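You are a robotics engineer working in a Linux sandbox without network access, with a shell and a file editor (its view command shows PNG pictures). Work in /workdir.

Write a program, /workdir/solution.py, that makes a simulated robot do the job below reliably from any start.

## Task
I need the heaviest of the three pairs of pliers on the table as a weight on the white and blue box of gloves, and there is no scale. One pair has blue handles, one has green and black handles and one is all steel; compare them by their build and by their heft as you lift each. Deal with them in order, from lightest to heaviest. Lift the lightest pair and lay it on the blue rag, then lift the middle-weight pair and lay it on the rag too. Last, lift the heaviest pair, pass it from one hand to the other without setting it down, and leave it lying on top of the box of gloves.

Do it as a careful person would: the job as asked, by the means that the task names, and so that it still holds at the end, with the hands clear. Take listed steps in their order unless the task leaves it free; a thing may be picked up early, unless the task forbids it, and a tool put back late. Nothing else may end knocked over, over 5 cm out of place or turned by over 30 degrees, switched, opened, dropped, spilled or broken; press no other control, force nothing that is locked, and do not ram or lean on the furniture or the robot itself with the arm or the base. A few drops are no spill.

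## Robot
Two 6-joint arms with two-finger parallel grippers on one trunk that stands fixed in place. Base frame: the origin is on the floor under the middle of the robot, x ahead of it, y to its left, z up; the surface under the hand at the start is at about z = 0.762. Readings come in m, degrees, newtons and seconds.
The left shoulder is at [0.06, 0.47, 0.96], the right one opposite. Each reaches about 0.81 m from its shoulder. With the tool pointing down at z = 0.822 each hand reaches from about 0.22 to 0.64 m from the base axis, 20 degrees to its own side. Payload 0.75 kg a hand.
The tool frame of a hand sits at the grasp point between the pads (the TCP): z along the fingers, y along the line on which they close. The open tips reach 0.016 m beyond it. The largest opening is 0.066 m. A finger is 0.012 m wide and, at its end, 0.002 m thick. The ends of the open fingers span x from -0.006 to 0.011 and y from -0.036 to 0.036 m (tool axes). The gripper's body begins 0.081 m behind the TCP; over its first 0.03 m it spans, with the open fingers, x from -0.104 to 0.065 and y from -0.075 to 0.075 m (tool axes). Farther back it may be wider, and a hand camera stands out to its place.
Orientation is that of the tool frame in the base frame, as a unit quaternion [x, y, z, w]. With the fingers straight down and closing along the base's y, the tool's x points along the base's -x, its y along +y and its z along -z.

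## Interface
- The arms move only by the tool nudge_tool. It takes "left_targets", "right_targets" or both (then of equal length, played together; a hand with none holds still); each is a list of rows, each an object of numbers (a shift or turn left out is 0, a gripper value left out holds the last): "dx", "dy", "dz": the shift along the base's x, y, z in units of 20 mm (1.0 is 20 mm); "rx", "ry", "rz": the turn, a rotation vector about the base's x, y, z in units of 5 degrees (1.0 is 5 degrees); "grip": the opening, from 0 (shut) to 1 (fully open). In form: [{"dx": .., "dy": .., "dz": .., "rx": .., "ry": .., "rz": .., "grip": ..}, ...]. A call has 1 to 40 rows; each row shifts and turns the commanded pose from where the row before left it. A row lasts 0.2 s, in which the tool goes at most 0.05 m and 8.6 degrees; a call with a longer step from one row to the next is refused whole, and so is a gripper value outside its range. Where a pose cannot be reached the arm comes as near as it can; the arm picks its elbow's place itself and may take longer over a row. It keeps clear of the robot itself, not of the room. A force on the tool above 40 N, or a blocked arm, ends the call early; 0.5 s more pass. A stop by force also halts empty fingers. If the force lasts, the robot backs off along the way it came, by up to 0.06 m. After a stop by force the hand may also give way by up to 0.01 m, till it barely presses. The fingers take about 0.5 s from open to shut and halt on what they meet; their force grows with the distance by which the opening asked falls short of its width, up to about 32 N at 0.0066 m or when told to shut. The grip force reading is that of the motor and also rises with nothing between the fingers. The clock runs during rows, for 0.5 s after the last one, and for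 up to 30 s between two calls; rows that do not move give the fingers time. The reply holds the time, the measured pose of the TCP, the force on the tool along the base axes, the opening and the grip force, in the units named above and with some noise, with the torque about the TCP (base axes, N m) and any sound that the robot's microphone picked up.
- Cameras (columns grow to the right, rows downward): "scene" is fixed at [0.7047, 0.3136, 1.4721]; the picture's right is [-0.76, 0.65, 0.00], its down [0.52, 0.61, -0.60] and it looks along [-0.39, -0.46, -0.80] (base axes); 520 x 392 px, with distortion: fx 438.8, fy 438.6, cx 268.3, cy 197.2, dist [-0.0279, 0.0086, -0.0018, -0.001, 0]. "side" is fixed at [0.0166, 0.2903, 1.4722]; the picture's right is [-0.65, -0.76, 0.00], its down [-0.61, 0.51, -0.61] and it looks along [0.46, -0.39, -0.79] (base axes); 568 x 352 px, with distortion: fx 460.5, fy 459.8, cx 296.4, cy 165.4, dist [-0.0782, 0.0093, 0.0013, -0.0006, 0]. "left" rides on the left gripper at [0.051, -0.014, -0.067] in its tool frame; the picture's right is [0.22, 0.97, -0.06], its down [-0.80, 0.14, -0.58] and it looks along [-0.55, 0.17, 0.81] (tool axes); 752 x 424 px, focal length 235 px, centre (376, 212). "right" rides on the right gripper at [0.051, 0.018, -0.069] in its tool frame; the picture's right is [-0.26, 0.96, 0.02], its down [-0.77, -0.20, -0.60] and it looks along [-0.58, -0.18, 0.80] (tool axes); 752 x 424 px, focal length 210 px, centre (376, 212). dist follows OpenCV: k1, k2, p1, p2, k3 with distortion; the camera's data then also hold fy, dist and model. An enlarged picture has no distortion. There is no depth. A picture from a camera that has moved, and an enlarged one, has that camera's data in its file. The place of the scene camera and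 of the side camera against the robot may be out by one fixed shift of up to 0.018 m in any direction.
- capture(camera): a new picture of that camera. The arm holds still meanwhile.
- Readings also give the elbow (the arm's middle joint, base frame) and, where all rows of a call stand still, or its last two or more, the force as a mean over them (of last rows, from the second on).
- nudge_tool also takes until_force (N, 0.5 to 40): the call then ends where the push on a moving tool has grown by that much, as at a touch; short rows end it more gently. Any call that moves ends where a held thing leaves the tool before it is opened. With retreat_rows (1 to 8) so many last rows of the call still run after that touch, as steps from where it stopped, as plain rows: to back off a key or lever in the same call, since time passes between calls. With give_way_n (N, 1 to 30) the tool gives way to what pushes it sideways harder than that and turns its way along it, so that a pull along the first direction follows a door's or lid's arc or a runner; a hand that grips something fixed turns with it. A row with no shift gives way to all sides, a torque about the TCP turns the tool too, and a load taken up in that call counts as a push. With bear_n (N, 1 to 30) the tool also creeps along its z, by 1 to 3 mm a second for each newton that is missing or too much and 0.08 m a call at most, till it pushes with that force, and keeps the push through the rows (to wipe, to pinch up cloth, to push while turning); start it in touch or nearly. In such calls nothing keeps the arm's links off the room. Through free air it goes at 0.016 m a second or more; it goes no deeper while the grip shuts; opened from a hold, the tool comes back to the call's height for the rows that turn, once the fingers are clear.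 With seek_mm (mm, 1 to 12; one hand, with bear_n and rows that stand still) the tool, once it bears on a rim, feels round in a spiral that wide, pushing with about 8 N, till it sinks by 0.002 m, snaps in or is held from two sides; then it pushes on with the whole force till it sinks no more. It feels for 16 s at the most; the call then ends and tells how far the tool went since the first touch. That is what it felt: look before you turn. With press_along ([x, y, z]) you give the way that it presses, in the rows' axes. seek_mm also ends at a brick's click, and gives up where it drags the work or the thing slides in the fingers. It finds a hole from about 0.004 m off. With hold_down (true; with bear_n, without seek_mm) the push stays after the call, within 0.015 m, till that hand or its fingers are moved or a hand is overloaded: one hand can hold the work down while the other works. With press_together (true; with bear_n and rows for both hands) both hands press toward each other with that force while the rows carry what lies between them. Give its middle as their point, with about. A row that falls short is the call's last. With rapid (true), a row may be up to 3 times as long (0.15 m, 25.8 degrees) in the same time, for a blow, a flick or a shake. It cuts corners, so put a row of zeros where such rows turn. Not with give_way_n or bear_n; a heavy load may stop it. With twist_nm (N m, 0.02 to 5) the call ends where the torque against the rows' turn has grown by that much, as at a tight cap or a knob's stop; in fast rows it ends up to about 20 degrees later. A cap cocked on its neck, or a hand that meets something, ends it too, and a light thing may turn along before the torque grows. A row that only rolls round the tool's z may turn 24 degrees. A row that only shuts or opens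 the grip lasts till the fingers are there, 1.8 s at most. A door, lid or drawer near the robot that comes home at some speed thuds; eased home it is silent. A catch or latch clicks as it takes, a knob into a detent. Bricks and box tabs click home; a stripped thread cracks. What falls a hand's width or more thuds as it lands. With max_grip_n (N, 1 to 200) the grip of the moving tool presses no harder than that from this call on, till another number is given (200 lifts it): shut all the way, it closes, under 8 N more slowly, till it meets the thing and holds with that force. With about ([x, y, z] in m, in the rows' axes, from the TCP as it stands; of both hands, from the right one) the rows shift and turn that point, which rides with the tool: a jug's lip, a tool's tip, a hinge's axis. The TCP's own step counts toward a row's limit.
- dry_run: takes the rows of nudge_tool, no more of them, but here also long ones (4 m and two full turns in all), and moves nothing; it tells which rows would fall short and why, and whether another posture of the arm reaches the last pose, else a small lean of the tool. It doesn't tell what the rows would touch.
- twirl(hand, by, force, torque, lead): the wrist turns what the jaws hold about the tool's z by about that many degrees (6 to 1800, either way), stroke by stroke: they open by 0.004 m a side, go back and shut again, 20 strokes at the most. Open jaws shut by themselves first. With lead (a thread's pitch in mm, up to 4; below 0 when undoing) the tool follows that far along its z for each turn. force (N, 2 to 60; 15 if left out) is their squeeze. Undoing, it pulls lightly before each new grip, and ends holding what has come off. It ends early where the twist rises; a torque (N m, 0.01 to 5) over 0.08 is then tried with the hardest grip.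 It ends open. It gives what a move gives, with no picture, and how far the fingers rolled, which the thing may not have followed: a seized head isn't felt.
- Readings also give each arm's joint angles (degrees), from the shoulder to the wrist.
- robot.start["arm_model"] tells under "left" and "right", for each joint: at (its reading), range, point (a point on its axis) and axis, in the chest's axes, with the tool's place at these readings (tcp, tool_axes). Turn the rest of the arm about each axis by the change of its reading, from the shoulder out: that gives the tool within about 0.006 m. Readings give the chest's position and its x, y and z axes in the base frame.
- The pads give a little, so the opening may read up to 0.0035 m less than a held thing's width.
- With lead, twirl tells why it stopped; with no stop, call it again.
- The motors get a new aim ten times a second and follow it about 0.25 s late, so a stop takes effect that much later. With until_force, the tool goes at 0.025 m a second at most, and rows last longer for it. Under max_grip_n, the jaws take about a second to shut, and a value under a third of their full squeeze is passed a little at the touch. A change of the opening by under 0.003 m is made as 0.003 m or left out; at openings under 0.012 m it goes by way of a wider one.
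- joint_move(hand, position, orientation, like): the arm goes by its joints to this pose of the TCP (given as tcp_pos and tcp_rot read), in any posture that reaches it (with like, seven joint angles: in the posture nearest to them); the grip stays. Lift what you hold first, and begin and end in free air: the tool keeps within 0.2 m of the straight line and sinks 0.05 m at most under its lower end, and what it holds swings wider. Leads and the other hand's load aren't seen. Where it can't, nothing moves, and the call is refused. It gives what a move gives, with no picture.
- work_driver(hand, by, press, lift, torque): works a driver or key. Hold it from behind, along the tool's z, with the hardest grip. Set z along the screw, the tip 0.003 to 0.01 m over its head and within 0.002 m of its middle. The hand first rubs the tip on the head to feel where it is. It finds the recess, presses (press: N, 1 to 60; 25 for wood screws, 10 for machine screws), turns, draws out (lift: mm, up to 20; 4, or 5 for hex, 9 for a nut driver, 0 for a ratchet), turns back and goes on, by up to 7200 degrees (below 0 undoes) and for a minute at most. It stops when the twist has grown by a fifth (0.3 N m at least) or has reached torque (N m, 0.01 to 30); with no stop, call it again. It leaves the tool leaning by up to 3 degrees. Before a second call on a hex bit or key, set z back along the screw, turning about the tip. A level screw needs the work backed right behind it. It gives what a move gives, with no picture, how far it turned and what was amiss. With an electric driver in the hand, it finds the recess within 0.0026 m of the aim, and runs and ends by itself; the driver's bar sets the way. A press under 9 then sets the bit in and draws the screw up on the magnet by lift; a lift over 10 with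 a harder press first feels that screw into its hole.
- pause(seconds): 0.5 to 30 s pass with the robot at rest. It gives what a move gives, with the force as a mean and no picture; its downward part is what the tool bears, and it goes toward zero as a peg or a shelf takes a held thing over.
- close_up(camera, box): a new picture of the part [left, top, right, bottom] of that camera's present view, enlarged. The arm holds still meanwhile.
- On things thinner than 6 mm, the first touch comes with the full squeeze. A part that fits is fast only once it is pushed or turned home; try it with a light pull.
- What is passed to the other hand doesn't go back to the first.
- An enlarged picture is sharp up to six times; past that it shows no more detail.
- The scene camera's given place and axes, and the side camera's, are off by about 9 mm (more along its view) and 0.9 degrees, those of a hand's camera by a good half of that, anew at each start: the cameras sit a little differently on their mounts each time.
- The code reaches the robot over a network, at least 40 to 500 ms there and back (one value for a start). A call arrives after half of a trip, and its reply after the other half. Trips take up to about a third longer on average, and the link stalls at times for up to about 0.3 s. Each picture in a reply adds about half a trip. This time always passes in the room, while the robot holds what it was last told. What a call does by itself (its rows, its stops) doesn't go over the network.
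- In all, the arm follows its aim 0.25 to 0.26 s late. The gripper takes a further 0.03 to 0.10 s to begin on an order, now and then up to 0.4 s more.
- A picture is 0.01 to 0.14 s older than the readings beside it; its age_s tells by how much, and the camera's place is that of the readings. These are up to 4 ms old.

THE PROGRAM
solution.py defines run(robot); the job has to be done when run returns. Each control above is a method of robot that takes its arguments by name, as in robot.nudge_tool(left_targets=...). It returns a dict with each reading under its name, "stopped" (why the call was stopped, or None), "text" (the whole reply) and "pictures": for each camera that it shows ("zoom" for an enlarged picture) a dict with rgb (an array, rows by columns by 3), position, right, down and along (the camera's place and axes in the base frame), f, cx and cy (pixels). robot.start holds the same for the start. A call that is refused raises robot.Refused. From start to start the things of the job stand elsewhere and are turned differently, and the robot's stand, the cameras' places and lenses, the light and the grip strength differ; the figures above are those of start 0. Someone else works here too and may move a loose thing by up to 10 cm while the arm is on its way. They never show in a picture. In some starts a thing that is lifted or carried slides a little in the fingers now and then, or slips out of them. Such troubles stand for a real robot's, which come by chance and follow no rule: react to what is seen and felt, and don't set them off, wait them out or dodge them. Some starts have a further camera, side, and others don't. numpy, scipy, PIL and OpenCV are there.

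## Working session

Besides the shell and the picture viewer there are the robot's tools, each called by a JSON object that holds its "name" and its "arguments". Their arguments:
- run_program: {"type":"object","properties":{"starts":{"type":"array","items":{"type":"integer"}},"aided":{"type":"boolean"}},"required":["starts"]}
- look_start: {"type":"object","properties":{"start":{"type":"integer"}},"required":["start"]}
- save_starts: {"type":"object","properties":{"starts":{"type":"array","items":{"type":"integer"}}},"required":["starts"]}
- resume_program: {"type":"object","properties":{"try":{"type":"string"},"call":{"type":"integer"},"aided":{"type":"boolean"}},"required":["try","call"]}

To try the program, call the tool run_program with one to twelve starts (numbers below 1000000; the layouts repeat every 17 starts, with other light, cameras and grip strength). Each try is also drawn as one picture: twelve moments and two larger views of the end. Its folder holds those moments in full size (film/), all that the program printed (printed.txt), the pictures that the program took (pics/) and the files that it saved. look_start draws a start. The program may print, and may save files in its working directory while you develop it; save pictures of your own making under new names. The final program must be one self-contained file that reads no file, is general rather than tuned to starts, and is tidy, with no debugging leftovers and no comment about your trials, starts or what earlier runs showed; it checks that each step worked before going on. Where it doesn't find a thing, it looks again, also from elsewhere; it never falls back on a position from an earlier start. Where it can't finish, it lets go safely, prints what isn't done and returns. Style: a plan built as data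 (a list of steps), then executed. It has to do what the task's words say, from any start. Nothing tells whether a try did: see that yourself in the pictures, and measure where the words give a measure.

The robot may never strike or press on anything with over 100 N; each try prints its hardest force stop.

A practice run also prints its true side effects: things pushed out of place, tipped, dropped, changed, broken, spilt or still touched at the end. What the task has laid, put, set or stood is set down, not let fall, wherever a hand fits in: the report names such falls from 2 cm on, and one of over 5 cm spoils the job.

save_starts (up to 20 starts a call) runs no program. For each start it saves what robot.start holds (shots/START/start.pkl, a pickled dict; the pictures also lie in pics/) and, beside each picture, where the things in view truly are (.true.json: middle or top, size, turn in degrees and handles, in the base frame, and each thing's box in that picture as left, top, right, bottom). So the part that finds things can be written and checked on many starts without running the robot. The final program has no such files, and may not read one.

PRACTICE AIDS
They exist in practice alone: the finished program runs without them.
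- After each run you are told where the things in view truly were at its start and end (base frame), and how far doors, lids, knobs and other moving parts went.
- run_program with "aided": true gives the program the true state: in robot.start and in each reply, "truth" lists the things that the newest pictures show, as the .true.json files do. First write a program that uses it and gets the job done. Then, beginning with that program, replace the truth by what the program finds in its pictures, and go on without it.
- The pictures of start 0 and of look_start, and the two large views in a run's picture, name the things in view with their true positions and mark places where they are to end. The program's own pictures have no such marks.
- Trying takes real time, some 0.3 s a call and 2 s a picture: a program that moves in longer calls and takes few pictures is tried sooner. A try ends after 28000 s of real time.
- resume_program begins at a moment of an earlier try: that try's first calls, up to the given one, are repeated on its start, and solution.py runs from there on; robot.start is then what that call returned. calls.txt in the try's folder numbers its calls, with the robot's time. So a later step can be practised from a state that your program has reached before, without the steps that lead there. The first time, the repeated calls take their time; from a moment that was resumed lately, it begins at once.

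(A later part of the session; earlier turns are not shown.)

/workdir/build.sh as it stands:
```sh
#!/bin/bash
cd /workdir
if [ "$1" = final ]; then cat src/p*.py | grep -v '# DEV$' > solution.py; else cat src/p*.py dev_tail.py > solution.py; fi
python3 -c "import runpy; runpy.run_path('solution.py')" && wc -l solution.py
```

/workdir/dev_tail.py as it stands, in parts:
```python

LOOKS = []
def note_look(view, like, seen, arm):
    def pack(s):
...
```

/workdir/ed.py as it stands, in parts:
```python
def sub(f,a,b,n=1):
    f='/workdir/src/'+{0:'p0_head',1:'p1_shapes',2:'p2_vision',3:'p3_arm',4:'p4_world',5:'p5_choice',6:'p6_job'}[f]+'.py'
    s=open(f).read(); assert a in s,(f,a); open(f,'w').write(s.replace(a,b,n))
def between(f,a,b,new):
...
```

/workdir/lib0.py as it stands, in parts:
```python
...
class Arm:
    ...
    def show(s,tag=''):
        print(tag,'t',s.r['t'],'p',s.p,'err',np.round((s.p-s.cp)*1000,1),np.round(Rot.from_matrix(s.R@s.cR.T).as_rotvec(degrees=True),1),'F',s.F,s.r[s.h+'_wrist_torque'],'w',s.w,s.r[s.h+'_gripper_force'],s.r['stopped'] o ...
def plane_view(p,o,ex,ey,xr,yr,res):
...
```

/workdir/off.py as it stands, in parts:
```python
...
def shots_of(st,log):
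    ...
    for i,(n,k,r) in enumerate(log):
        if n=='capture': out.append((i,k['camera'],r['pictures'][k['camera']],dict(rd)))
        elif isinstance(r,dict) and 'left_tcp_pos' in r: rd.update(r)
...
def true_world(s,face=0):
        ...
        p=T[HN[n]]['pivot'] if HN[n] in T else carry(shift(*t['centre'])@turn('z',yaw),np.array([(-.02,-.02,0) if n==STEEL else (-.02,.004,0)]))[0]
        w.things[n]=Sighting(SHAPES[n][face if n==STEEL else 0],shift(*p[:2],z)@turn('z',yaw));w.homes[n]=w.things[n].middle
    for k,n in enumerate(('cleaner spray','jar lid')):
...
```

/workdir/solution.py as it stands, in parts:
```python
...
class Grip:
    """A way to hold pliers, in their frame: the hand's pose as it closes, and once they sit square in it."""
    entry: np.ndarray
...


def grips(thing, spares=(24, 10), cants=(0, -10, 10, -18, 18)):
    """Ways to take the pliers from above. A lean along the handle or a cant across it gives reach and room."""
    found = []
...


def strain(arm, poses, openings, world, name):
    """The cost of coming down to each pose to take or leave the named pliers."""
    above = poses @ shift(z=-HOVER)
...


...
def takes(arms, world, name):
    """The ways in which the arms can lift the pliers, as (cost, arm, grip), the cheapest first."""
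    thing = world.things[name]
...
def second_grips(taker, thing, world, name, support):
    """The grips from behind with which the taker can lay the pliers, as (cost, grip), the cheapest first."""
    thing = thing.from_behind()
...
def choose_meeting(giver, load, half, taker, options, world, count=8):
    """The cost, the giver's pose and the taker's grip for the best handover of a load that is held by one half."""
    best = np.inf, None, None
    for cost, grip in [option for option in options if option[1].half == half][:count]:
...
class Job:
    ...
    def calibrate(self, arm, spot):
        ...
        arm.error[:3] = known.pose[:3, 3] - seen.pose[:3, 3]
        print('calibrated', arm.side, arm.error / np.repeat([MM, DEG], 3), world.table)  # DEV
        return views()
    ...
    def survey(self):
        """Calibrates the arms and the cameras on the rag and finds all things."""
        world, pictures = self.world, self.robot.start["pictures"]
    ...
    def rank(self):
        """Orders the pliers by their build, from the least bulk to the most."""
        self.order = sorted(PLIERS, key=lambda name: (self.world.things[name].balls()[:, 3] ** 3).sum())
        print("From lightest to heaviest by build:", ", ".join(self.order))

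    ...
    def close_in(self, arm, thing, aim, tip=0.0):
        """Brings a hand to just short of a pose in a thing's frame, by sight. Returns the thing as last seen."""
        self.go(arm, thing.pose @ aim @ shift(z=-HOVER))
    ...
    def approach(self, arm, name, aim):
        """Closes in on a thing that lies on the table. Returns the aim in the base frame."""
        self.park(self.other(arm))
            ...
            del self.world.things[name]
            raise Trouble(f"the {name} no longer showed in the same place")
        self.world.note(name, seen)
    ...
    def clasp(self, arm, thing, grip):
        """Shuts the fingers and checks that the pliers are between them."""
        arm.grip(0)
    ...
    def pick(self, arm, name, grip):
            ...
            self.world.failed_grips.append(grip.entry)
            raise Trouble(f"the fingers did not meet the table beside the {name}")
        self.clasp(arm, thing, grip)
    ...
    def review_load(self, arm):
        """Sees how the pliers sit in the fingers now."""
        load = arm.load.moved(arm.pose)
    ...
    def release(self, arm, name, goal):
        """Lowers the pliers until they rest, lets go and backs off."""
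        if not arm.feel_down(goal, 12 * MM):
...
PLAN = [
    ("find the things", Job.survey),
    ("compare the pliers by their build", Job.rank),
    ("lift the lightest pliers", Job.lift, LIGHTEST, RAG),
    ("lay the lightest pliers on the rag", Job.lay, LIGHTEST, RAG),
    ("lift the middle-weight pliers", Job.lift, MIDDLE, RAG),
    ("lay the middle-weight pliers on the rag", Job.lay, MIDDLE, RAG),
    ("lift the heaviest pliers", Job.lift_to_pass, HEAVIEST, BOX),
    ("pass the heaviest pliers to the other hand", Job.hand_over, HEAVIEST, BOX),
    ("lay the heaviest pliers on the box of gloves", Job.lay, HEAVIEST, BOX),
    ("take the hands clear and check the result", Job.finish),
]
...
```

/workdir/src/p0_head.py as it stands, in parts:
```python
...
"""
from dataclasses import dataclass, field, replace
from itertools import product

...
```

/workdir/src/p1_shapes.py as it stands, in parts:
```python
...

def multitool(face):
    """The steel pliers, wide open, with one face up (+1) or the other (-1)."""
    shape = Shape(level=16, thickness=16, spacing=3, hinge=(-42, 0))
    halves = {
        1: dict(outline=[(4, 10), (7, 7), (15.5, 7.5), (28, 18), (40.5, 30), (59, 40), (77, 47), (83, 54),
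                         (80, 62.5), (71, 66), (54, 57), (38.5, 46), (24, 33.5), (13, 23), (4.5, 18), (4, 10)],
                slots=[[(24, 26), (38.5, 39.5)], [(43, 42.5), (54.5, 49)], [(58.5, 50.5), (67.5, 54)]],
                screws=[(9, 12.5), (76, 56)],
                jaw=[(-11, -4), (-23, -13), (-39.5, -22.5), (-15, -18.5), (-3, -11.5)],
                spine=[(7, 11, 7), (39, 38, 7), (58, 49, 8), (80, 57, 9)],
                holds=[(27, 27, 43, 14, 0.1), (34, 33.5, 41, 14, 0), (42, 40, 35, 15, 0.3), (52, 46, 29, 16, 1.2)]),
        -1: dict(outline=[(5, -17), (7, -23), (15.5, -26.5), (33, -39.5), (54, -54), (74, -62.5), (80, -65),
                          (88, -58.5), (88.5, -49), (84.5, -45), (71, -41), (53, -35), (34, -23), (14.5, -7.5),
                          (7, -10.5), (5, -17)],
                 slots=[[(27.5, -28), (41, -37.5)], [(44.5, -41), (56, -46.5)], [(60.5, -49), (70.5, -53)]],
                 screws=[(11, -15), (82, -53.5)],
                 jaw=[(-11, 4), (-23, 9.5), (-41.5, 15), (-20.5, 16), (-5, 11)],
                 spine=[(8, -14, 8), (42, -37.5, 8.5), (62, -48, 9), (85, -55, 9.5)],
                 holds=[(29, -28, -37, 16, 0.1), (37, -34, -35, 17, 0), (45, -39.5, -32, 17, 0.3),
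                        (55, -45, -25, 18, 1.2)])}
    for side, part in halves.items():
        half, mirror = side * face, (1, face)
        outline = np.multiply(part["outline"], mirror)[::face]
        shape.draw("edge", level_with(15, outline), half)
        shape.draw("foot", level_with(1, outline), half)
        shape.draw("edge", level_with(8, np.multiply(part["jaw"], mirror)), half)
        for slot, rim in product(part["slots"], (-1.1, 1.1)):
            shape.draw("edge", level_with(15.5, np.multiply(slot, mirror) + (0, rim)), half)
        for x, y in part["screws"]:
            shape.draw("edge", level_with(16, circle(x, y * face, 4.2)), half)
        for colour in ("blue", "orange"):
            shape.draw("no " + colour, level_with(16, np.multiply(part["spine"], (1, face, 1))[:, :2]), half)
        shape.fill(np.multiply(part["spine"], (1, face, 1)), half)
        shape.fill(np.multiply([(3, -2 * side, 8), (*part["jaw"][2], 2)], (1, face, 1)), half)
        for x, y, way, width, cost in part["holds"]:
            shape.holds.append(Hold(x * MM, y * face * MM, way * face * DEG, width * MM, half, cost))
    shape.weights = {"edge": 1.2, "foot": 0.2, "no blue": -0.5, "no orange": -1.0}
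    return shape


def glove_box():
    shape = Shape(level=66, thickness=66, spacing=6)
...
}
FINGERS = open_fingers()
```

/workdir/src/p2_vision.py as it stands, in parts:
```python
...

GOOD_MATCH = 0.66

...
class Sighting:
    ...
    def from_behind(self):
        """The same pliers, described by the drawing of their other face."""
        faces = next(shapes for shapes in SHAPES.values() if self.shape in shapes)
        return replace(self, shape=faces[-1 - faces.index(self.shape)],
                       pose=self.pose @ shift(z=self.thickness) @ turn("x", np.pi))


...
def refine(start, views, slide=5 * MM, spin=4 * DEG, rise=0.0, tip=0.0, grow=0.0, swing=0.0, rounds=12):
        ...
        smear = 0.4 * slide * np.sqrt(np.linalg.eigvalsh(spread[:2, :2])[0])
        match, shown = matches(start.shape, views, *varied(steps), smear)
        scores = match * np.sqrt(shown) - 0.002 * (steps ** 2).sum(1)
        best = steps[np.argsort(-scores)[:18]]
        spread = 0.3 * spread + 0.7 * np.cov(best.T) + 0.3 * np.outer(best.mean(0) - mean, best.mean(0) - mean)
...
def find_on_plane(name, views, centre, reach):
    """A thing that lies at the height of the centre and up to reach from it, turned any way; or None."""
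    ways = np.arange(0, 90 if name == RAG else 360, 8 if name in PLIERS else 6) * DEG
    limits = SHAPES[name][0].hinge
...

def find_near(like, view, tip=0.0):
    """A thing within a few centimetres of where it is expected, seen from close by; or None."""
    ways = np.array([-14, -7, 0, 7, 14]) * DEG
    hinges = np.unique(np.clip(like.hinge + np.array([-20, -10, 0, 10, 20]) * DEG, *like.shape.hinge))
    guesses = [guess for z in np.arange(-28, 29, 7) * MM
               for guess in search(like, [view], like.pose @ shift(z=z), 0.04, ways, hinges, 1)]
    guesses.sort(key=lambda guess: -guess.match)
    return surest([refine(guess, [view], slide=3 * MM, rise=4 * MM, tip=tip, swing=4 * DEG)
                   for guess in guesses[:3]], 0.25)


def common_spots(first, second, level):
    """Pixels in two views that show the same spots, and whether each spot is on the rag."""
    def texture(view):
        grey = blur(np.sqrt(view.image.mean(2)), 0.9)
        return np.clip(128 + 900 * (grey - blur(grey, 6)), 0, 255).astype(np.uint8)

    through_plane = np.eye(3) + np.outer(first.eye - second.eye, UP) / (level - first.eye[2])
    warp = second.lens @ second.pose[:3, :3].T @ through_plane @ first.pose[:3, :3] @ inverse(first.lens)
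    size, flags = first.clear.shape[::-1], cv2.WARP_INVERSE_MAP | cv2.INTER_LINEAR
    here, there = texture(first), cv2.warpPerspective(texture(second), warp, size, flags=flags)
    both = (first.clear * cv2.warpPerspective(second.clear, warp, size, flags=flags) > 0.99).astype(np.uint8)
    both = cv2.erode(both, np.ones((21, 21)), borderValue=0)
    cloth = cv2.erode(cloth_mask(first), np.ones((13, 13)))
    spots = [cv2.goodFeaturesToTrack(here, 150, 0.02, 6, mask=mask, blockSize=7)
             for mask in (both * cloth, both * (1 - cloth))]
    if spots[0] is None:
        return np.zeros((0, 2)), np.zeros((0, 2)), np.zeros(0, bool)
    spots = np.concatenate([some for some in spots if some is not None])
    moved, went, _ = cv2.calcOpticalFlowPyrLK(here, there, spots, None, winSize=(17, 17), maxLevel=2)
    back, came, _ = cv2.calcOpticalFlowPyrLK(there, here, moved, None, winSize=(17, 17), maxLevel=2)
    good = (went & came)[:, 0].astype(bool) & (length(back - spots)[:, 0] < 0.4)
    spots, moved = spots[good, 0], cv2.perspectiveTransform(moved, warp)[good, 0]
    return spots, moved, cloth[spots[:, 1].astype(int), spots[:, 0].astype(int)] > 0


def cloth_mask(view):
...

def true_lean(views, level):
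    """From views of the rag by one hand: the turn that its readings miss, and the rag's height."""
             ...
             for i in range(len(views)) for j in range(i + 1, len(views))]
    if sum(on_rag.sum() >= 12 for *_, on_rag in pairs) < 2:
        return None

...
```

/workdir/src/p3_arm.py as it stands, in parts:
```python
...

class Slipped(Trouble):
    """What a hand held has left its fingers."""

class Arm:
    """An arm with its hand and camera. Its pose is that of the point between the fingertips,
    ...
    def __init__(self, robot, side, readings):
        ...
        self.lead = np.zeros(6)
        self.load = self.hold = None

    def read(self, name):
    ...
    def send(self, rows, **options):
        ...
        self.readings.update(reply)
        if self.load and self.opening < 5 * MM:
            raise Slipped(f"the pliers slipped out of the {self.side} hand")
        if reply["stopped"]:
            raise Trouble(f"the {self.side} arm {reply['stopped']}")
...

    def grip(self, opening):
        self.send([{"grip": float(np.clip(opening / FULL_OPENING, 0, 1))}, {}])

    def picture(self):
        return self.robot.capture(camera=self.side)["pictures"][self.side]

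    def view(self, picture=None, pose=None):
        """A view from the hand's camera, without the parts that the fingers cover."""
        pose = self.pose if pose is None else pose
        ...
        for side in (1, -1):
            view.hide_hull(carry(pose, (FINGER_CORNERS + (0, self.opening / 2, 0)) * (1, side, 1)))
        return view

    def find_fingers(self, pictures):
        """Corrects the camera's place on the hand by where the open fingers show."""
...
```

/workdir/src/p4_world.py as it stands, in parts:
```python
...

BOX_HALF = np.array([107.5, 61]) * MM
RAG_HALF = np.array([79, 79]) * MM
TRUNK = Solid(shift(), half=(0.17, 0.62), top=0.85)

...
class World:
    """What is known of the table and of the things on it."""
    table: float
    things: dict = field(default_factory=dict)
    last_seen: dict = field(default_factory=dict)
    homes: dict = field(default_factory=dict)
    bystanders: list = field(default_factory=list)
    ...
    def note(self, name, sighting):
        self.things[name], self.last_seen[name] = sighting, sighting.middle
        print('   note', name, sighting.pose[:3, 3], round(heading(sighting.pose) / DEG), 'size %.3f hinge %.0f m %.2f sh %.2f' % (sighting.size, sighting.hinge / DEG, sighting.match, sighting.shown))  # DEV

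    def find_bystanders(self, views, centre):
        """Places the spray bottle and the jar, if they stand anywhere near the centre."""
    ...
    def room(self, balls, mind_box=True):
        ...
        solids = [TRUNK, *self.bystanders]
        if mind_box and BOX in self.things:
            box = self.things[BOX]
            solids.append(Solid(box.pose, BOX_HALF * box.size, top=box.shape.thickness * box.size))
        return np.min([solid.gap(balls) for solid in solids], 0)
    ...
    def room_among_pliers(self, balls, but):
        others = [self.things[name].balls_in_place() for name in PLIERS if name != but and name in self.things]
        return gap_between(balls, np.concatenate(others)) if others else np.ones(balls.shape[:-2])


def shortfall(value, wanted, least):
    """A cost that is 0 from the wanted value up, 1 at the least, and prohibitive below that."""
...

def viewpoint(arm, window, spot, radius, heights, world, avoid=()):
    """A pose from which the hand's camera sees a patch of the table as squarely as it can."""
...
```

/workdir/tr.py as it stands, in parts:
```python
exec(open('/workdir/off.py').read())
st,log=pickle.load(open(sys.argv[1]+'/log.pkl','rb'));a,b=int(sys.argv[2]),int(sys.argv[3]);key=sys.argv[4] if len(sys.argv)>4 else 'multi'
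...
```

```bash
cd /workdir && python3 - <<'E'
from ed import *
between(1,'def multitool','def glove_box','''def multitool(face):
    """The steel pliers, wide open, with the slotted face up (+1) or the plain one (-1).
    They balance in the fingers where a handle is held near its root."""
    shape = Shape(level=16, thickness=16, spacing=3, hinge=(-42, 0))
    halves = {
        1: dict(outline=[(4, 10.5), (7, 7), (15, 7), (27.5, 17.5), (39.5, 29), (57.5, 39), (76, 45.5), (82, 51),
                         (80.5, 59), (70, 64), (52.5, 55), (37.5, 44.5), (23.5, 32), (12.5, 22), (4.5, 17), (4, 10.5)],
                slots=[[(23.5, 25.5), (37.5, 38.5)], [(42, 41.5), (53.5, 47.5)], [(57.5, 49), (66.5, 52.5)]],
                screws=[(9, 12, 4.2), (21, 19, 2.2), (75, 54, 4.2)],
                jaw=[(-11, -4), (-22.5, -12.5), (-38.5, -22), (-14.5, -17.5), (-3, -11)],
                spine=[(7, 11, 7), (38, 37, 6.5), (56.5, 47.5, 7.5), (78, 55.5, 9)],
                holds=[(20, 20, 43, 13.5, 0), (26, 26, 44, 13.5, 0.5), (33, 32.5, 42, 14, 1.3),
                       (48, 43, 30, 15.5, 3), (68, 52.5, 24, 19, 5)]),
        -1: dict(outline=[(5, -16.5), (7, -22), (15, -25.5), (32, -38.5), (52.5, -52.5), (76.5, -62.5),
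                          (85.5, -56.5), (86.5, -48.5), (82.5, -44.5), (69, -40.5), (51.5, -34.5), (33, -22.5),
                          (14, -7.5), (7, -10), (5, -16.5)],
                 slots=[[(27, -27.5), (40, -36.5)], [(43.5, -40), (54.5, -45.5)], [(59, -48), (68.5, -51.5)]],
                 screws=[(10.5, -15, 4.2), (23, -23, 2.2), (80, -52, 4.2)],
                 jaw=[(-11, 4), (-22.5, 9.5), (-40.5, 14.5), (-20, 15.5), (-5, 10.5)],
                 spine=[(8, -13.5, 8), (41, -36.5, 8), (60.5, -47, 9), (83, -53.5, 9.5)],
                 holds=[(22, -22.3, -38, 15, 0), (28, -27, -38, 15, 0.5), (35, -32.3, -35, 16, 1.3),
                        (50, -42, -30, 17, 3), (70, -50.5, -20, 19, 5)])}
    for side, part in halves.items():
        half, mirror = side * face, (1, face)
        outline = np.multiply(part["outline"], mirror)[::face]
        spine = np.multiply(part["spine"], (1, face, 1))
        shape.draw("edge", level_with(15, outline), half)
        shape.draw("foot", level_with(1, outline), half)
        shape.draw("edge", level_with(8, np.multiply(part["jaw"], mirror)), half)
        if face == 1:
            for slot, rim in product(part["slots"], (-1.1, 1.1)):
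                shape.draw("edge", level_with(15.5, np.add(slot, (0, rim))), half)
            for screw in part["screws"]:
                shape.draw("edge", level_with(16, circle(*screw)), half)
        for colour in ("blue", "orange"):
            shape.draw("no " + colour, level_with(16, spine[:, :2]), half)
        shape.fill(spine, half)
        shape.fill(np.multiply([(3, -2 * side, 8), (*part["jaw"][2], 2)], (1, face, 1)), half)
        for x, y, way, width, cost in part["holds"]:
            shape.holds.append(Hold(x * MM, y * face * MM, way * face * DEG, width * MM, half, cost))
    shape.weights = {"edge": 1.2 if face == 1 else 0.95, "foot": 0.2, "no blue": -0.5, "no orange": -1.0}
    return shape


''')
sub(1,'''FINGERS = open_fingers()
''','''FINGERS = open_fingers()


def faces_of(shape):
    """The drawings of the same thing: this one first, then that of its other face if it differs."""
    return sorted(next(shapes for shapes in SHAPES.values() if shape in shapes), key=lambda face: face is not shape)
''')
sub(2,'''        faces = next(shapes for shapes in SHAPES.values() if self.shape in shapes)
        return replace(self, shape=faces[-1 - faces.index(self.shape)],
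                       pose=self.pose @ shift(z=self.thickness) @ turn("x", np.pi))
''','''        return replace(self, shape=faces_of(self.shape)[-1],
                       pose=self.pose @ shift(z=self.thickness) @ turn("x", np.pi))
''')
sub(2,'''        match, shown = matches(start.shape, views, *varied(steps), smear)
        scores = match * np.sqrt(shown) - 0.002 * (steps ** 2).sum(1)
''','''        scores = matches(start.shape, views, *varied(steps), smear)[0] - 0.003 * (steps ** 2).sum(1)
''')
between(2,'def find_near','def common_spots','''def find_near(like, view, tip=0.0):
    """A thing within a few centimetres of where it is expected, seen from close by; or None."""
    def polished(guess):
        for share in (1, 0.4):
            guess = refine(guess, [view], slide=4 * MM * share, spin=4 * DEG * share, rise=5 * MM * share,
                           tip=tip, swing=4 * DEG)
        return guess

    unmoved = polished(like)
    if unmoved.match > CLEAR_MATCH and unmoved.shown > 0.15:
        return unmoved
    ways = np.arange(-18, 19, 6) * DEG
    hinges = np.unique([like.hinge, *like.shape.hinge])
    guesses = []
    for face in faces_of(like.shape):
        some = [guess for z in np.arange(-36, 37, 9) * MM
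                for guess in search(replace(like, shape=face), [view], like.pose @ shift(z=z), 0.05, ways, hinges, 1)]
        guesses += sorted(some, key=lambda guess: -guess.match)[:3]
    best = surest([unmoved, *map(polished, guesses)], 0.15)
    return unmoved if best and unmoved.match > best.match - 0.04 else best


def find_in_hand(like, view, hand):
    """Pliers that may have slid, tipped or swung shut in the fingers of the hand with the camera; or None."""
    slide, tip, hinge = np.array(list(product(
        np.arange(-15, 16, 3) * MM, np.arange(-60, 61, 4) * DEG, np.linspace(*like.shape.hinge, 7)))).T
    pads = hand @ shift(z=-like.thickness / 2)
    poses = pads @ turn("y", tip) @ inverse(pads) @ like.pose
    poses[:, :3, 3] += np.outer(slide, unit(np.cross(hand[:3, 1], like.pose[:3, 2])))
    match, shown = matches(like.shape, [view], poses, np.full(len(poses), like.size), hinge, smear=1.5 * MM)
    guesses = [like] + [replace(like, pose=poses[i], hinge=hinge[i]) for i in np.argsort(-match * np.sqrt(shown))[:4]]
    return surest([refine(guess, [view], slide=3 * MM, spin=3 * DEG, rise=3 * MM, tip=3 * DEG, swing=4 * DEG, rounds=18)
                   for guess in guesses], 0.3)


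''')
sub(2,'GOOD_MATCH = 0.66','GOOD_MATCH, CLEAR_MATCH = 0.66, 0.95')

between(3,'class Slipped','class Arm:','')
sub(3,'''        if self.load and self.opening < 5 * MM:
            raise Slipped(f"the pliers slipped out of the {self.side} hand")
''','''        if self.load and self.opening < 3 * MM:
            self.load, self.lost_at = None, self.pose[:3, 3]
            raise Trouble(f"the pliers slipped out of the {self.side} hand")
''')
sub(3,'self.load = self.hold = None\n','self.load = self.hold = self.lost_at = None\n        self.engaged = False\n')
sub(3,'''    def picture(self):''','''    def back_off(self, by):
        self.settle(self.pose @ shift(z=-by), within=10 * MM, pace=0.5)
        self.engaged = False

    def heft(self):
        """The downward pull on the hand, as the mean after rising and after sinking: friction cancels in it."""
        here, pulls = self.pose, []
        for detour in (-0.02, 0.02):
            self.glide(shift(z=detour) @ here, here, pace=0.5)
            self.send([{}] * 4)
            pulls.append(-self.read("wrist_force")[2])
            print('   heft', self.read("wrist_force"), self.read("wrist_torque"))  # DEV
        return np.mean(pulls)

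    def picture(self):''')
sub(3,'''    def view(self, picture=None, pose=None):
        """A view from the hand's camera, without the parts that the fingers cover."""''','''    def view(self, picture=None, pose=None, with_load=False):
        """A view from the hand's camera, without the parts that the fingers and their load cover."""''')
sub(3,'''* (1, side, 1)))
        return view''','''* (1, side, 1)))
        if self.load and not with_load:
            view.hide_balls(placed(pose, self.load.balls_in_place()))
        return view''')

sub(4,'''def shortfall(''','''    def rests_on(self, name, support):
        """Whether the pliers lie well inside the top of the rag or of the box."""
        under = self.things[support]
        middle = carry(inverse(under.pose), self.things[name].middle[None])[0]
        print('   rests', name, middle / MM)  # DEV
        return (abs(middle[:2]) < HALF_SIDES[support] - 0.022).all() and abs(middle[2] - under.thickness) < 0.035


class BareTable:
    """A map of the table's free top around the rag: what most views show as an unbroken pale surface."""
    CELL, REACH = 0.003, 0.42

    def __init__(self, views, rag_pose):
        marks = np.arange(-self.REACH, self.REACH, self.CELL)
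        self.corner = rag_pose[:2, 3] - self.REACH
        self.points = np.dstack([*np.meshgrid(marks, marks), np.zeros(2 * marks.shape)]) + rag_pose[:3, 3]
        beyond_rag = (abs(carry(inverse(rag_pose), self.points)[..., :2]) - HALF_SIDES[RAG]).max(-1)
        votes = np.zeros(beyond_rag.shape)
        for view in views:
            pixels = view.project(self.points)
            top, shown = blur(sample(blur(view.image, 1), *pixels), 0.7), sample(view.clear, *pixels) > 0.99
            plain = shown & (top.min(2) > 0.55) & (np.hypot(*np.gradient(top, axis=(0, 1))).max(2) < 0.022)
            labels = ndimage.label(ndimage.binary_opening(plain, iterations=2))[0]
            beside_rag = labels[(abs(beyond_rag - 0.02) < 0.006) & (labels > 0)]
            votes += np.isin(labels, beside_rag) - 0.45 * shown
        self.margins = ndimage.distance_transform_edt(np.pad(votes[1:-1, 1:-1] > 0, 1)).astype(np.float32) * self.CELL

    def places(self):
        return self.points[::5, ::5, :2][self.margins[::5, ::5] > 0.03]

    def margin(self, balls):
        cells = (balls[..., :2] - self.corner) / self.CELL
        return (ndimage.map_coordinates(self.margins, cells.T[::-1], order=1).T - balls[..., 3]).min(-1)


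def shortfall(''')
sub(4,'''np.ones(balls.shape[:-2])


    def rests_on''','''np.ones(balls.shape[:-2])

    def rests_on''')
sub(4,'''BOX_HALF = np.array([107.5, 61]) * MM
RAG_HALF = np.array([79, 79]) * MM
''','''HALF_SIDES = {BOX: np.array([107.5, 61]) * MM, RAG: np.array([79, 79]) * MM}
''')
sub(4,'''        if mind_box and BOX in self.things:
            box = self.things[BOX]
            solids.append(Solid(box.pose, BOX_HALF * box.size, top=box.shape.thickness * box.size))''','''        if mind_box and BOX in self.things:
            box = self.things[BOX]
            solids.append(Solid(box.pose, HALF_SIDES[BOX] * box.size, top=box.thickness))''')
sub(4,'''    last_seen: dict = field(default_factory=dict)
''','''    missing: dict = field(default_factory=dict)
''')
sub(4,'''    """What is known of the table and of the things on it."""''','''    """What is known of the table and of the things on it. "missing" tells where to look for a thing
    that has to be found anew; "homes" are places where pliers lay at first."""''')
sub(4,'''        self.things[name], self.last_seen[name] = sighting, sighting.middle
''','''        self.things[name] = sighting
        self.missing.pop(name, None)
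''')
sub(4,'''    def find_bystanders''','''    def doubt(self, *names):
        self.missing.update({name: self.things[name].middle for name in names if name in self.things})

    def find_bystanders''')
E
cat > src/p5_choice.py <<'E'
# ---------------------------------------------------------------- how to take and where to lay

HOVER = 0.08
LEANS = np.array([0, -12, 12, -22, 22, -30, 30, -37, 37, 43]) * DEG


@dataclass
class Grip:
    """A way to hold pliers, in their frame: the hand's pose as it closes, and once they sit square in it."""
    entry: np.ndarray
    pose: np.ndarray
    width: float
    opening: float
    half: int
    cost: float


def grips(thing, world, spares=(24, 10), cants=(0, -10, 10, -18, 18), deeper=0.0):
    """Ways to take the pliers from above. A lean along the handle or a cant across it gives reach and room."""
    found, balls = [], thing.balls()
    for hold, flip, lean, cant in product(thing.shape.holds, (0, np.pi), LEANS, np.array(cants) * DEG):
        width = hold.width * thing.size
        if width * abs(np.sin(cant)) > 0.36 * thing.thickness:
            continue
        middle = (turn("z", hold.half * thing.hinge / 2)
                  @ shift(hold.x * thing.size, hold.y * thing.size, thing.thickness / 2) @ turn("z", hold.way + flip))
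        depth = (thing.thickness / 2 - 5.5 * MM * abs(np.sin(lean)) + deeper) / np.cos(lean)
        hand = turn("y", -lean) @ DOWN @ shift(z=depth)
        entry = middle @ turn("x", cant) @ hand
        cost = hold.cost + ((lean / DEG + 8) / 35) ** 2 + abs(cant) / (15 * DEG)
        cost += sum(1.5 * ramp(length(entry[:3, 3] - failed[:3, 3]), 0.03, 0) * ramp(entry[:3, 0] @ failed[:3, 0], 0.8, 1)
                    for failed in world.failed_grips)
        for spare in spares:
            opening = width + spare * MM + (hold.half == 0) * hold.x * thing.hinge
            cramped = (max(spares) - spare) / 18
            if hold.half:
                fingers = placed(entry, hand_balls(opening)[:2 * len(FINGER_BALLS)])
                cramped += shortfall(gap_between(fingers, balls[thing.shape.ball_halves != hold.half]), 0.005, 0)
            if cramped < np.inf and opening <= FULL_OPENING:
                found.append(Grip(entry, middle @ hand, width, opening, hold.half, cost + cramped))
    return found


def strain(arm, poses, openings, world, name):
    """The cost of coming down to each pose to take or leave the named pliers."""
    above = poses @ shift(z=-HOVER)
    cost = 2 * shortfall(np.minimum(arm.leeway(poses), arm.leeway(above)), 22 * DEG, 1 * DEG)
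    fit = np.isfinite(cost)
    balls = arm.balls(poses[fit], np.broadcast_to(openings, cost.shape)[fit])
    fingers, body = np.split(balls, [2 * len(FINGER_BALLS)], 1)
    floor = poses[:, 2, 3].min(initial=np.inf) - world.table
    cost[fit] += (2 * shortfall(world.room(balls, mind_box=floor < 0.04), 0.04, 0.008)
                  + shortfall(world.room(arm.balls(above[fit], FULL_OPENING)), 0.045, 0.012)
                  + shortfall(world.height(body) - floor, 0.03, 0.006)
                  + 4 * shortfall(world.room_among_pliers(fingers, name), 0.008, -0.005))
    return cost


def layings(thing, places):
    """Poses on a plane with the middle of the pliers at each of the places, turned every way."""
    x, y, way = np.reshape([(*place, way * DEG) for place in places for way in range(0, 360, 12)], (-1, 3)).T
    return shift(x, y) @ turn("z", way) @ shift(*-thing.own_middle()[:2])


def spots_on(support, thing, world, name):
    """Poses in which the pliers could lie on the rag or on the box, and their costs."""
    under = world.things[support]
    spread = (30, 30) if support == RAG else (54, 15)
    poses = layings(thing, product(*(np.linspace(-reach, reach, 7) * MM for reach in spread)))
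    balls = placed(poses, thing.balls())
    margin = (HALF_SIDES[support] * under.size - abs(balls[..., :2]) - balls[..., 3:]).min((1, 2))
    if support == RAG:
        room_for_another = (length(balls[..., :2]) - balls[..., 3]).min(1)
        cost = 3 * shortfall(margin, 0.026, 0) + ramp(room_for_another, 0.014, 0)
    else:
        off_centre = carry(poses, thing.own_middle()[None])[:, 0, :2] / (0.07, 0.02)
        cost = 1.5 * shortfall(margin, 0.012, -0.03) + length(off_centre) ** 2
    top = under.pose @ shift(z=under.thickness)
    cost += 3 * shortfall(world.room_among_pliers(placed(top, balls), name), 0.025, 0.002)
    best = np.argsort(cost)[:min(np.isfinite(cost).sum(), 600)]
    return top @ poses[best], cost[best]


def spots_on_table(bare, thing, world, name, next_arms=()):
    """Poses in which the pliers could lie on the bare table, for one of next_arms to take; and their costs."""
    poses = shift(z=world.table) @ layings(thing, bare.places())
    balls = placed(poses, thing.balls())
    cost = 2 * shortfall(bare.margin(balls), 0.025, 0.003) + shortfall(world.room(balls), 0.05, 0.02)
    if next_arms:
        nearest = np.min([length(poses[:, :2, 3] - arm.linkage.shoulder[:2]) for arm in next_arms], 0)
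        best = np.argsort(cost + 15 * np.maximum(nearest, 0.55))[:min(np.isfinite(cost).sum(), 1200)]
        poses, cost = poses[best], cost[best]
        cost += np.min([grip.cost + strain(arm, poses @ grip.entry, grip.opening, world, name) for arm in next_arms
                        for grip in grips(thing, world, cants=(0,))], 0)
    best = np.argsort(cost)[:min(np.isfinite(cost).sum(), 1200)]
    return poses[best], cost[best]


def best_spot(arm, grip_pose, width, spots, world, name):
    """The cost and the pose of the hand for the spot that suits an arm and a grip best."""
    poses, cost = spots
    cost = cost + strain(arm, poses @ grip_pose, width + 12 * MM, world, name)
    return (cost.min(), poses[cost.argmin()] @ grip_pose) if np.isfinite(cost).any() else (np.inf, None)


def takes(arms, world, name):
    """The ways in which the arms can lift the pliers, as (cost, arm, grip), the cheapest first."""
    thing = world.things[name]
    options = grips(thing, world)
    poses = thing.pose @ np.array([grip.entry for grip in options])
    found = []
    for arm in arms:
        costs = strain(arm, poses, [grip.opening for grip in options], world, name)
        found += [(cost + grip.cost, arm, grip) for cost, grip in zip(costs, options) if cost < np.inf]
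    return sorted(found, key=lambda option: option[0])


def choose_take(arms, world, name, spots):
    """The arm and grip that lift the pliers and lay them at one of the spots with the least strain; or None."""
    least, best = np.inf, None
    for cost, arm, grip in takes(arms, world, name):
        if cost + spots[1].min(initial=np.inf) >= least:
            break
        cost += best_spot(arm, grip.pose, grip.width, spots, world, name)[0]
        if cost < least:
            least, best = cost, (arm, grip)
    print('   take', name, round(least, 2), best and (best[0].side, describe(best[1])))  # DEV
    return best


def meeting(giver, load, taker, grip, world):
    """The cost and the giver's pose for the best place where the taker can get a grip on the giver's load:
    low, over free table within reach of both, with the jaws down so that the loose half stays open."""
    facing = load.from_behind().pose @ grip.pose
    apart = gap_between(placed(facing, hand_balls(grip.opening)), hand_balls(grip.width))
    if apart < 0.006:
        return np.inf, None
    homes = np.array([home[:2] for home in world.homes])

    def costs_and_poses(guesses):
        x, y, z, way, pitch, roll = guesses.T
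        pliers = shift(x, y, world.table + z) @ turn("z", way) @ turn("y", pitch) @ turn("z", roll)
        poses = pliers @ shift(*-load.own_middle()) @ inverse(load.pose)
        away = np.min([length(guesses[:, :2] - home) for home in (*homes, homes.mean(0))], 0)
        cost = 4 * z + 5 * away + 3 * length(guesses[:, :2] - homes.mean(0))
        for half, weight in ((-grip.half, 4), (grip.half, 1)):
            opening_pull = pliers[:, 2, :2] @ (0.57, -0.82 * half)
            cost += weight * np.maximum(0, 0.45 - opening_pull)
        for arm, pose in ((giver, poses), (taker, poses @ facing)):
            cost += 8 * np.maximum(0, length(guesses[:, :2] - arm.linkage.shoulder[:2]) - 0.62)
            for stand in (pose, pose @ shift(z=-HOVER)):
                balls = arm.balls(stand, FULL_OPENING)
                room = np.minimum(world.room(balls), world.height(balls) - 0.02)
                cost += 4 * np.maximum(0, 1 - arm.leeway(stand) / (30 * DEG)) ** 2
                cost += 4 * np.maximum(0, 1 - room / 0.07) ** 2
        return cost, poses

    random = np.random.default_rng(0)
    towards_giver = np.pi / 2 * np.sign(giver.linkage.shoulder[1])
    doubt = np.array([0.06, 0.1, 0.05, 0.4, 0.4, 0.7])
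    guesses = random.normal((*homes.mean(0), 0.22, towards_giver, np.pi / 2, np.pi), doubt, (400, 6))
    for scale in (0.6, 0.4, 0.3, 0.2, 0.1):
        best = guesses[np.argsort(costs_and_poses(guesses)[0])[:10]]
        guesses = np.r_[best, random.normal(np.repeat(best, 12, 0), scale * doubt)]
    cost, poses = costs_and_poses(guesses)
    return (cost.min() + ramp(apart, 0.02, 0.006) if cost.min() < 9 else np.inf), poses[cost.argmin()]


def second_grips(taker, thing, world, name, support):
    """The grips from behind with which the taker can lay the pliers, as (cost, grip), the cheapest first."""
    thing = thing.from_behind()
    spots = spots_on(support, thing, world, name)
    found = [(grip.cost + best_spot(taker, grip.pose, grip.width, spots, world, name)[0], grip)
             for grip in grips(thing, world, spares=(20,), cants=(0,), deeper=4 * MM) if grip.cost < 3]
    return sorted((option for option in found if option[0] < np.inf), key=lambda option: option[0])


def choose_meeting(giver, load, half, taker, options, world, count=10):
    """The cost, the giver's pose and the taker's grip for the best handover of a load that is held by one half.
    Seen from behind, the free half has the same sign as the held one."""
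    best = np.inf, None, None
    for cost, grip in [option for option in options if option[1].half == half][:count]:
        more, pose = meeting(giver, load, taker, grip, world)
        if cost + more < best[0]:
            best = cost + more, pose, grip
    return best


def choose_take_to_pass(arms, world, name, support):
    """The arm and grip that lift the pliers so that the other arm can take and lay them, or None;
    and the arms whose partner can reach the support."""
    thing = replace(world.things[name], hinge=0.0)
    least, best, givers = np.inf, None, []
    for giver, taker in (arms, arms[::-1]):
        seconds = second_grips(taker, thing, world, name, support)
        firsts = takes([giver], world, name) if seconds else []
        givers += [giver] * bool(seconds)
        for half in (1, -1):
            for cost, _, grip in [option for option in firsts if option[2].half == half][:3]:
                load = replace(thing, pose=inverse(grip.pose))
                if cost + seconds[0][0] < least:
                    cost += choose_meeting(giver, load, half, taker, seconds, world, count=4)[0]
                    if cost < least:
                        least, best = cost, (giver, grip)
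    print('   take', name, round(least, 2), best and (best[0].side, describe(best[1])))  # DEV
    return best, givers


E
python3 - <<'E'
from ed import *
sub(4,'homes: dict = field(default_factory=dict)','homes: list = field(default_factory=list)')
s=open('/workdir/dev_tail.py').read()
d='''def describe(g):
    return 'at %.0f,%.0f lean %.0f cant %.0f half %d spare %.0f camx %.1f' % (*g.pose[:2, 3] * 1000, np.degrees(np.arcsin(-g.pose[2, 0])), np.degrees(np.arcsin(g.entry[2, 1])), g.half, (g.opening - g.width) * 1000, g.pose[0, 0])
'''
if 'describe' not in s:
    open('/workdir/dev_tail.py','w').write(s.replace('LOOKS = []\n',d+'LOOKS = []\n'))
    s=open('/workdir/off.py').read()
    open('/workdir/off.py','w').write(s.replace('w.homes[n]=w.things[n].middle','w.homes.append(w.things[n].middle)')+d)
E
cat > src/p6_job.py <<'E'
# ---------------------------------------------------------------- the steps

SEARCH_OFFSETS = [(0, 0), (0.17, 0), (-0.08, -0.2), (-0.08, 0.2), (0.14, -0.27), (0.14, 0.27)]


class Job:
    """The robot with what it knows. The steps of the plan can be repeated after a mishap: each one first
    makes up for what is no longer so, such as pliers that have slipped out of the hand."""

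    def __init__(self, robot):
        readings, pictures = dict(robot.start), robot.start["pictures"]
        self.arms = [Arm(robot, side, readings) for side in ("left", "right")]
        self.cameras = [FixedCamera(robot, name) for name in ("scene", "side") if name in pictures]
        self.windows = {arm: arm.view(pictures[arm.side], shift()) for arm in self.arms}
        self.world = World(table=0.762)
        self.overviews = {}
        self.lookouts = []
        self.order = []
        self.hefts = {}
        self.carried = None
        self.taker = None

    def other(self, arm):
        return self.arms[1 - self.arms.index(arm)]

    @property
    def holder(self):
        return next((arm for arm in self.arms if arm.load), None)

    def go(self, arm, goal, floor=0.045):
        arm.follow(route(arm, goal, self.world, self.other(arm), floor))
        arm.settle(goal)

    def park(self, arm):
        rest = shift(0.3, 0.95 * arm.linkage.shoulder[1], self.world.table + 0.27) @ DOWN
        if length(step_between(arm.pose, rest)[:3]) > 0.04:
            self.go(arm, rest, floor=0.13)

    # ---- finding things

    def look_from_above(self, arm, spot, heights, floor):
        """Takes a hand to a new place from which it sees a spot; tells whether there is one."""
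        pose, cost = viewpoint(arm, self.windows[arm], spot, 0.14, heights, self.world, self.lookouts[-6:])
        print('   viewpoint', arm.side, cost)  # DEV
        if cost < 9:
            self.park(self.other(arm))
            self.go(arm, pose, floor)
            self.lookouts.append(pose[:3, 3])
        return cost < 9

    def looks(self, spot):
        """Ever new views around a spot, with their centres: by the fixed cameras, then by the hands."""
        for offset in SEARCH_OFFSETS:
            centre = np.r_[spot[:2] + offset, self.world.table]
            yield from ((view, centre) for camera in self.cameras if (view := camera.view_of(centre, 0.2)))
            for arm in sorted(self.arms, key=lambda arm: length(arm.linkage.shoulder - centre)):
                if self.look_from_above(arm, centre, (0.27,) if not self.order else (0.2, 0.27), floor=0.15):
                    if not arm.load:
                        arm.grip(FULL_OPENING)
                    yield arm.view(), centre

    def locate(self, *names):
        """Looks for those of the things that are missing, until all of them are found."""
        world = self.world
        while wanted := [name for name in names if name in world.missing]:
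            for view, centre in self.looks(world.missing[wanted[0]]):
                for name in list(world.missing):
                    seen = world.find(name, view, centre)
                    if seen:
                        world.note(name, seen)
                if wanted[0] not in world.missing:
                    break
            else:
                raise Trouble(f"found no {wanted[0]}")

    def glimpse_rag(self):
        """About where the rag lies."""
        table = self.world.table
        spots = [rough_rag(camera.whole_view(), table) for camera in self.cameras]
        spots += [rough_rag(arm.view(), table) for arm in self.arms]
        more = (rough_rag(view, table) for view, _ in self.looks(np.array([0.42, 0, table])))
        spots = [spot for spot in spots if spot] or list(islice(filter(None, more), 1))
        if not spots:
            raise Trouble(f"found no {RAG}")
        return min(np.array(spots), key=lambda spot: length(spots - spot).sum())

    def calibrate(self, arm, spot):
        """Finds the errors of an arm's readings from three views of the rag."""
        world = self.world
        arm.error[:] = 0
        self.look_from_above(arm, spot, (0.27,), floor=0.2)
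        pose, shots = arm.pose, [(arm.picture(), arm.angles_for(arm.pose))]
        inward = unit((arm.linkage.shoulder - pose[:3, 3]) * (1, 1, 0))
        for aside in (0.06, -0.06):
            self.go(arm, shift(*(0.045 * inward + aside * np.cross(UP, inward))) @ pose, floor=0.2)
            shots.append((arm.picture(), arm.angles_for(arm.pose)))

        def views():
            return [arm.view(picture, arm.pose_for(angles)) for picture, angles in shots]

        arm.find_fingers([picture for picture, _ in shots])
        arm.error[3:], level = true_lean(views(), spot[2])
        seen = find_on_plane(RAG, views(), (*spot[:2], level - SHAPES[RAG][0].level), 0.15)
        if not seen or abs(level - spot[2]) > 0.05 or length(arm.error[3:]) > 11 * DEG:
            arm.error[:] = 0
            raise Trouble(f"the {arm.side} hand got no good views of the {RAG}")
        known = world.things.setdefault(RAG, seen)
        world.table = known.pose[2, 3]
        arm.error[:3] = known.pose[:3, 3] - seen.pose[:3, 3]
        if length(arm.error[:2]) > 0.035:
            arm.error[:2] = 0
            world.note(RAG, seen.moved(shift(*arm.error[:3])))
        self.overviews[arm] = views()
        print('calibrated', arm.side, arm.error / np.repeat([MM, DEG], 3), world.table)  # DEV

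    def survey(self):
        """Calibrates the arms and the cameras on the rag and finds all things."""
        world, spot = self.world, self.glimpse_rag()
        for arm in self.arms:
            if arm not in self.overviews:
                self.calibrate(arm, spot)
                self.lookouts.clear()
        for arm in self.arms:
            self.park(arm)
        self.cameras.sort(key=lambda camera: not camera.align(RAG, world.things[RAG]))
        overviews = [*self.overviews.values(), *([camera.whole_view()] for camera in self.cameras)]
        rag_foot = world.missing[BOX] = world.things[RAG].pose[:3, 3]
        box = surest([seen for views in overviews if (seen := find_on_plane(BOX, views, rag_foot, 0.5))], 0.7)
        if box:
            world.note(BOX, box)
        self.locate(BOX)
        centre = (rag_foot + world.things[BOX].pose[:3, 3]) / 2
        world.find_bystanders(sum(overviews, []), centre)
        world.missing.update(dict.fromkeys(PLIERS, centre))
        self.locate(*PLIERS)
        world.homes = [world.things[name].middle for name in PLIERS]

    def rank(self):
        """Orders the pliers by their build, from the least bulk to the most."""
        self.order = sorted(PLIERS, key=lambda name: (self.world.things[name].balls()[:, 3] ** 3).sum())
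        print("From lightest to heaviest by build:", ", ".join(self.order))

    # ---- handling things

    def close_in(self, arm, thing, aim, tip=0.0):
        """Brings a hand to just short of a pose in a thing's frame, by sight. Returns the thing as last seen."""
        self.go(arm, thing.pose @ aim @ shift(z=-HOVER))
        for _ in range(4):
            view = arm.view()
            seen = find_near(thing, view, tip)
            note_look(view, thing, seen, arm)  # DEV
            thing = seen
            if not thing:
                break
            goal = thing.pose @ aim @ shift(z=-0.032)
            if length(step_between(arm.pose, goal)[:3]) < 0.012 or arm.leeway(thing.pose @ aim) < -6 * DEG:
                break
            arm.engaged = True
            arm.settle(goal, within=4 * MM, pace=0.6)
        return thing

    def approach(self, arm, name, aim):
        """Closes in on a thing that lies on the table. Returns the aim in the base frame."""
        world = self.world
        planned = world.things[name].pose @ aim
        seen = self.close_in(arm, world.things[name], aim)
        if not seen:
            world.doubt(name)
            raise Trouble(f"the {name} no longer showed in the same place")
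        world.note(name, seen)
        goal = seen.pose @ aim
        if arm.leeway(goal) < -6 * DEG or length(step_between(planned, goal)[:2]) > 0.04:
            raise Trouble(f"the {name} lay too far from the expected place")
        return goal

    def clasp(self, arm, thing, grip):
        """Shuts the fingers and checks that the pliers are between them."""
        arm.grip(0)
        print('   clasp', arm.opening, round(grip.width, 4), arm.read('gripper_force'))  # DEV
        if not 0.65 * grip.width - 1 * MM < arm.opening < grip.width + 7 * MM:
            self.world.failed_grips.append(grip.entry)
            raise Trouble(f"the fingers shut to {arm.opening / MM:.0f} mm instead of {grip.width / MM:.0f} mm")
        arm.load, arm.hold = replace(thing, pose=inverse(grip.pose), hinge=thing.hinge * abs(grip.half)), grip

    def pick(self, arm, name, grip):
        """Takes pliers up and feels their heft."""
        world = self.world
        self.park(self.other(arm))
        arm.grip(FULL_OPENING)
        hover = world.things[name].pose @ grip.entry @ shift(z=-HOVER)
        self.go(arm, hover)
        empty = None if name in self.hefts else arm.heft()
        goal = self.approach(arm, name, grip.entry)
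        thing = world.things[name]
        world.doubt(name)
        arm.grip(grip.opening)
        if not arm.feel_down(goal, thing.thickness + 4 * MM):
            world.failed_grips.append(grip.entry)
            raise Trouble(f"the fingers did not meet the table beside the {name}")
        self.clasp(arm, thing, grip)
        self.carried = name
        del world.things[name], world.missing[name]
        arm.glide(shift(z=0.02) @ arm.pose @ shift(z=-0.01), pace=0.4)
        arm.back_off(0.02)
        arm.settle(hover, pace=0.5)
        world.failed_grips.clear()
        if empty is not None:
            self.hefts[name] = arm.heft() - empty
            print(f"Heft of the {name}: about {self.hefts[name]:.1f} N.")

    def review_load(self, arm):
        """Sees how the pliers sit in the fingers now."""
        view, load = arm.view(with_load=True), arm.load.moved(arm.pose)
        seen = find_in_hand(load, view, arm.pose)
        note_look(view, load, seen, arm)  # DEV
        if seen:
            arm.load = seen.moved(inverse(arm.pose))

    def place_for(self, arm, spots):
        """The pose in which a hand leaves its load at the best of the spots."""
        pose = best_spot(arm, arm.hold.pose, arm.hold.width, spots, self.world, self.carried)[1]
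        if pose is None:
            raise Trouble(f"the {arm.side} hand reaches no place for the {self.carried}")
        return pose

    def release(self, arm, goal):
        """Lowers the pliers until they rest, lets go and backs off."""
        if not arm.feel_down(goal, 14 * MM):
            self.world.doubt(RAG, BOX)
            raise Trouble(f"the {self.carried} met no support at the expected height")
        self.world.note(self.carried, replace(arm.load, pose=arm.pose @ inverse(arm.hold.pose)))
        arm.load = None
        arm.grip(arm.opening + 12 * MM)
        arm.back_off(HOVER)
        arm.grip(FULL_OPENING)

    def confirm(self, arm, *names):
        """Sees where things near a hand really lie."""
        view = arm.view()
        for name in names:
            seen = find_near(self.world.things[name], view)
            note_look(view, self.world.things[name], seen, arm)  # DEV
            if not seen:
                self.world.doubt(*names)
                break
            self.world.note(name, seen)
        self.locate(*names)

    def bare_table(self):
        centre = self.world.things[RAG].pose
        for arm in self.arms:
            self.park(arm)
        views = [camera.whole_view() for camera in self.cameras]
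        views += [arm.view() for arm in self.arms if self.look_from_above(arm, centre[:3, 3] + (0.1, 0, 0), (0.3,), 0.15)]
        return BareTable(views, centre)

    def set_down(self, arm, spots):
        """Lays the load on the bare table."""
        goal = self.place_for(arm, spots)
        self.park(self.other(arm))
        self.go(arm, goal @ shift(z=-HOVER))
        arm.engaged = True
        self.release(arm, goal)

    def bring_within_reach(self, name, arms):
        """Shifts pliers to a place on the table from which one of the arms can take them."""
        world = self.world
        spots = spots_on_table(self.bare_table(), world.things[name], world, name, arms)
        choice = choose_take(self.arms, world, name, spots) if arms else None
        if not choice:
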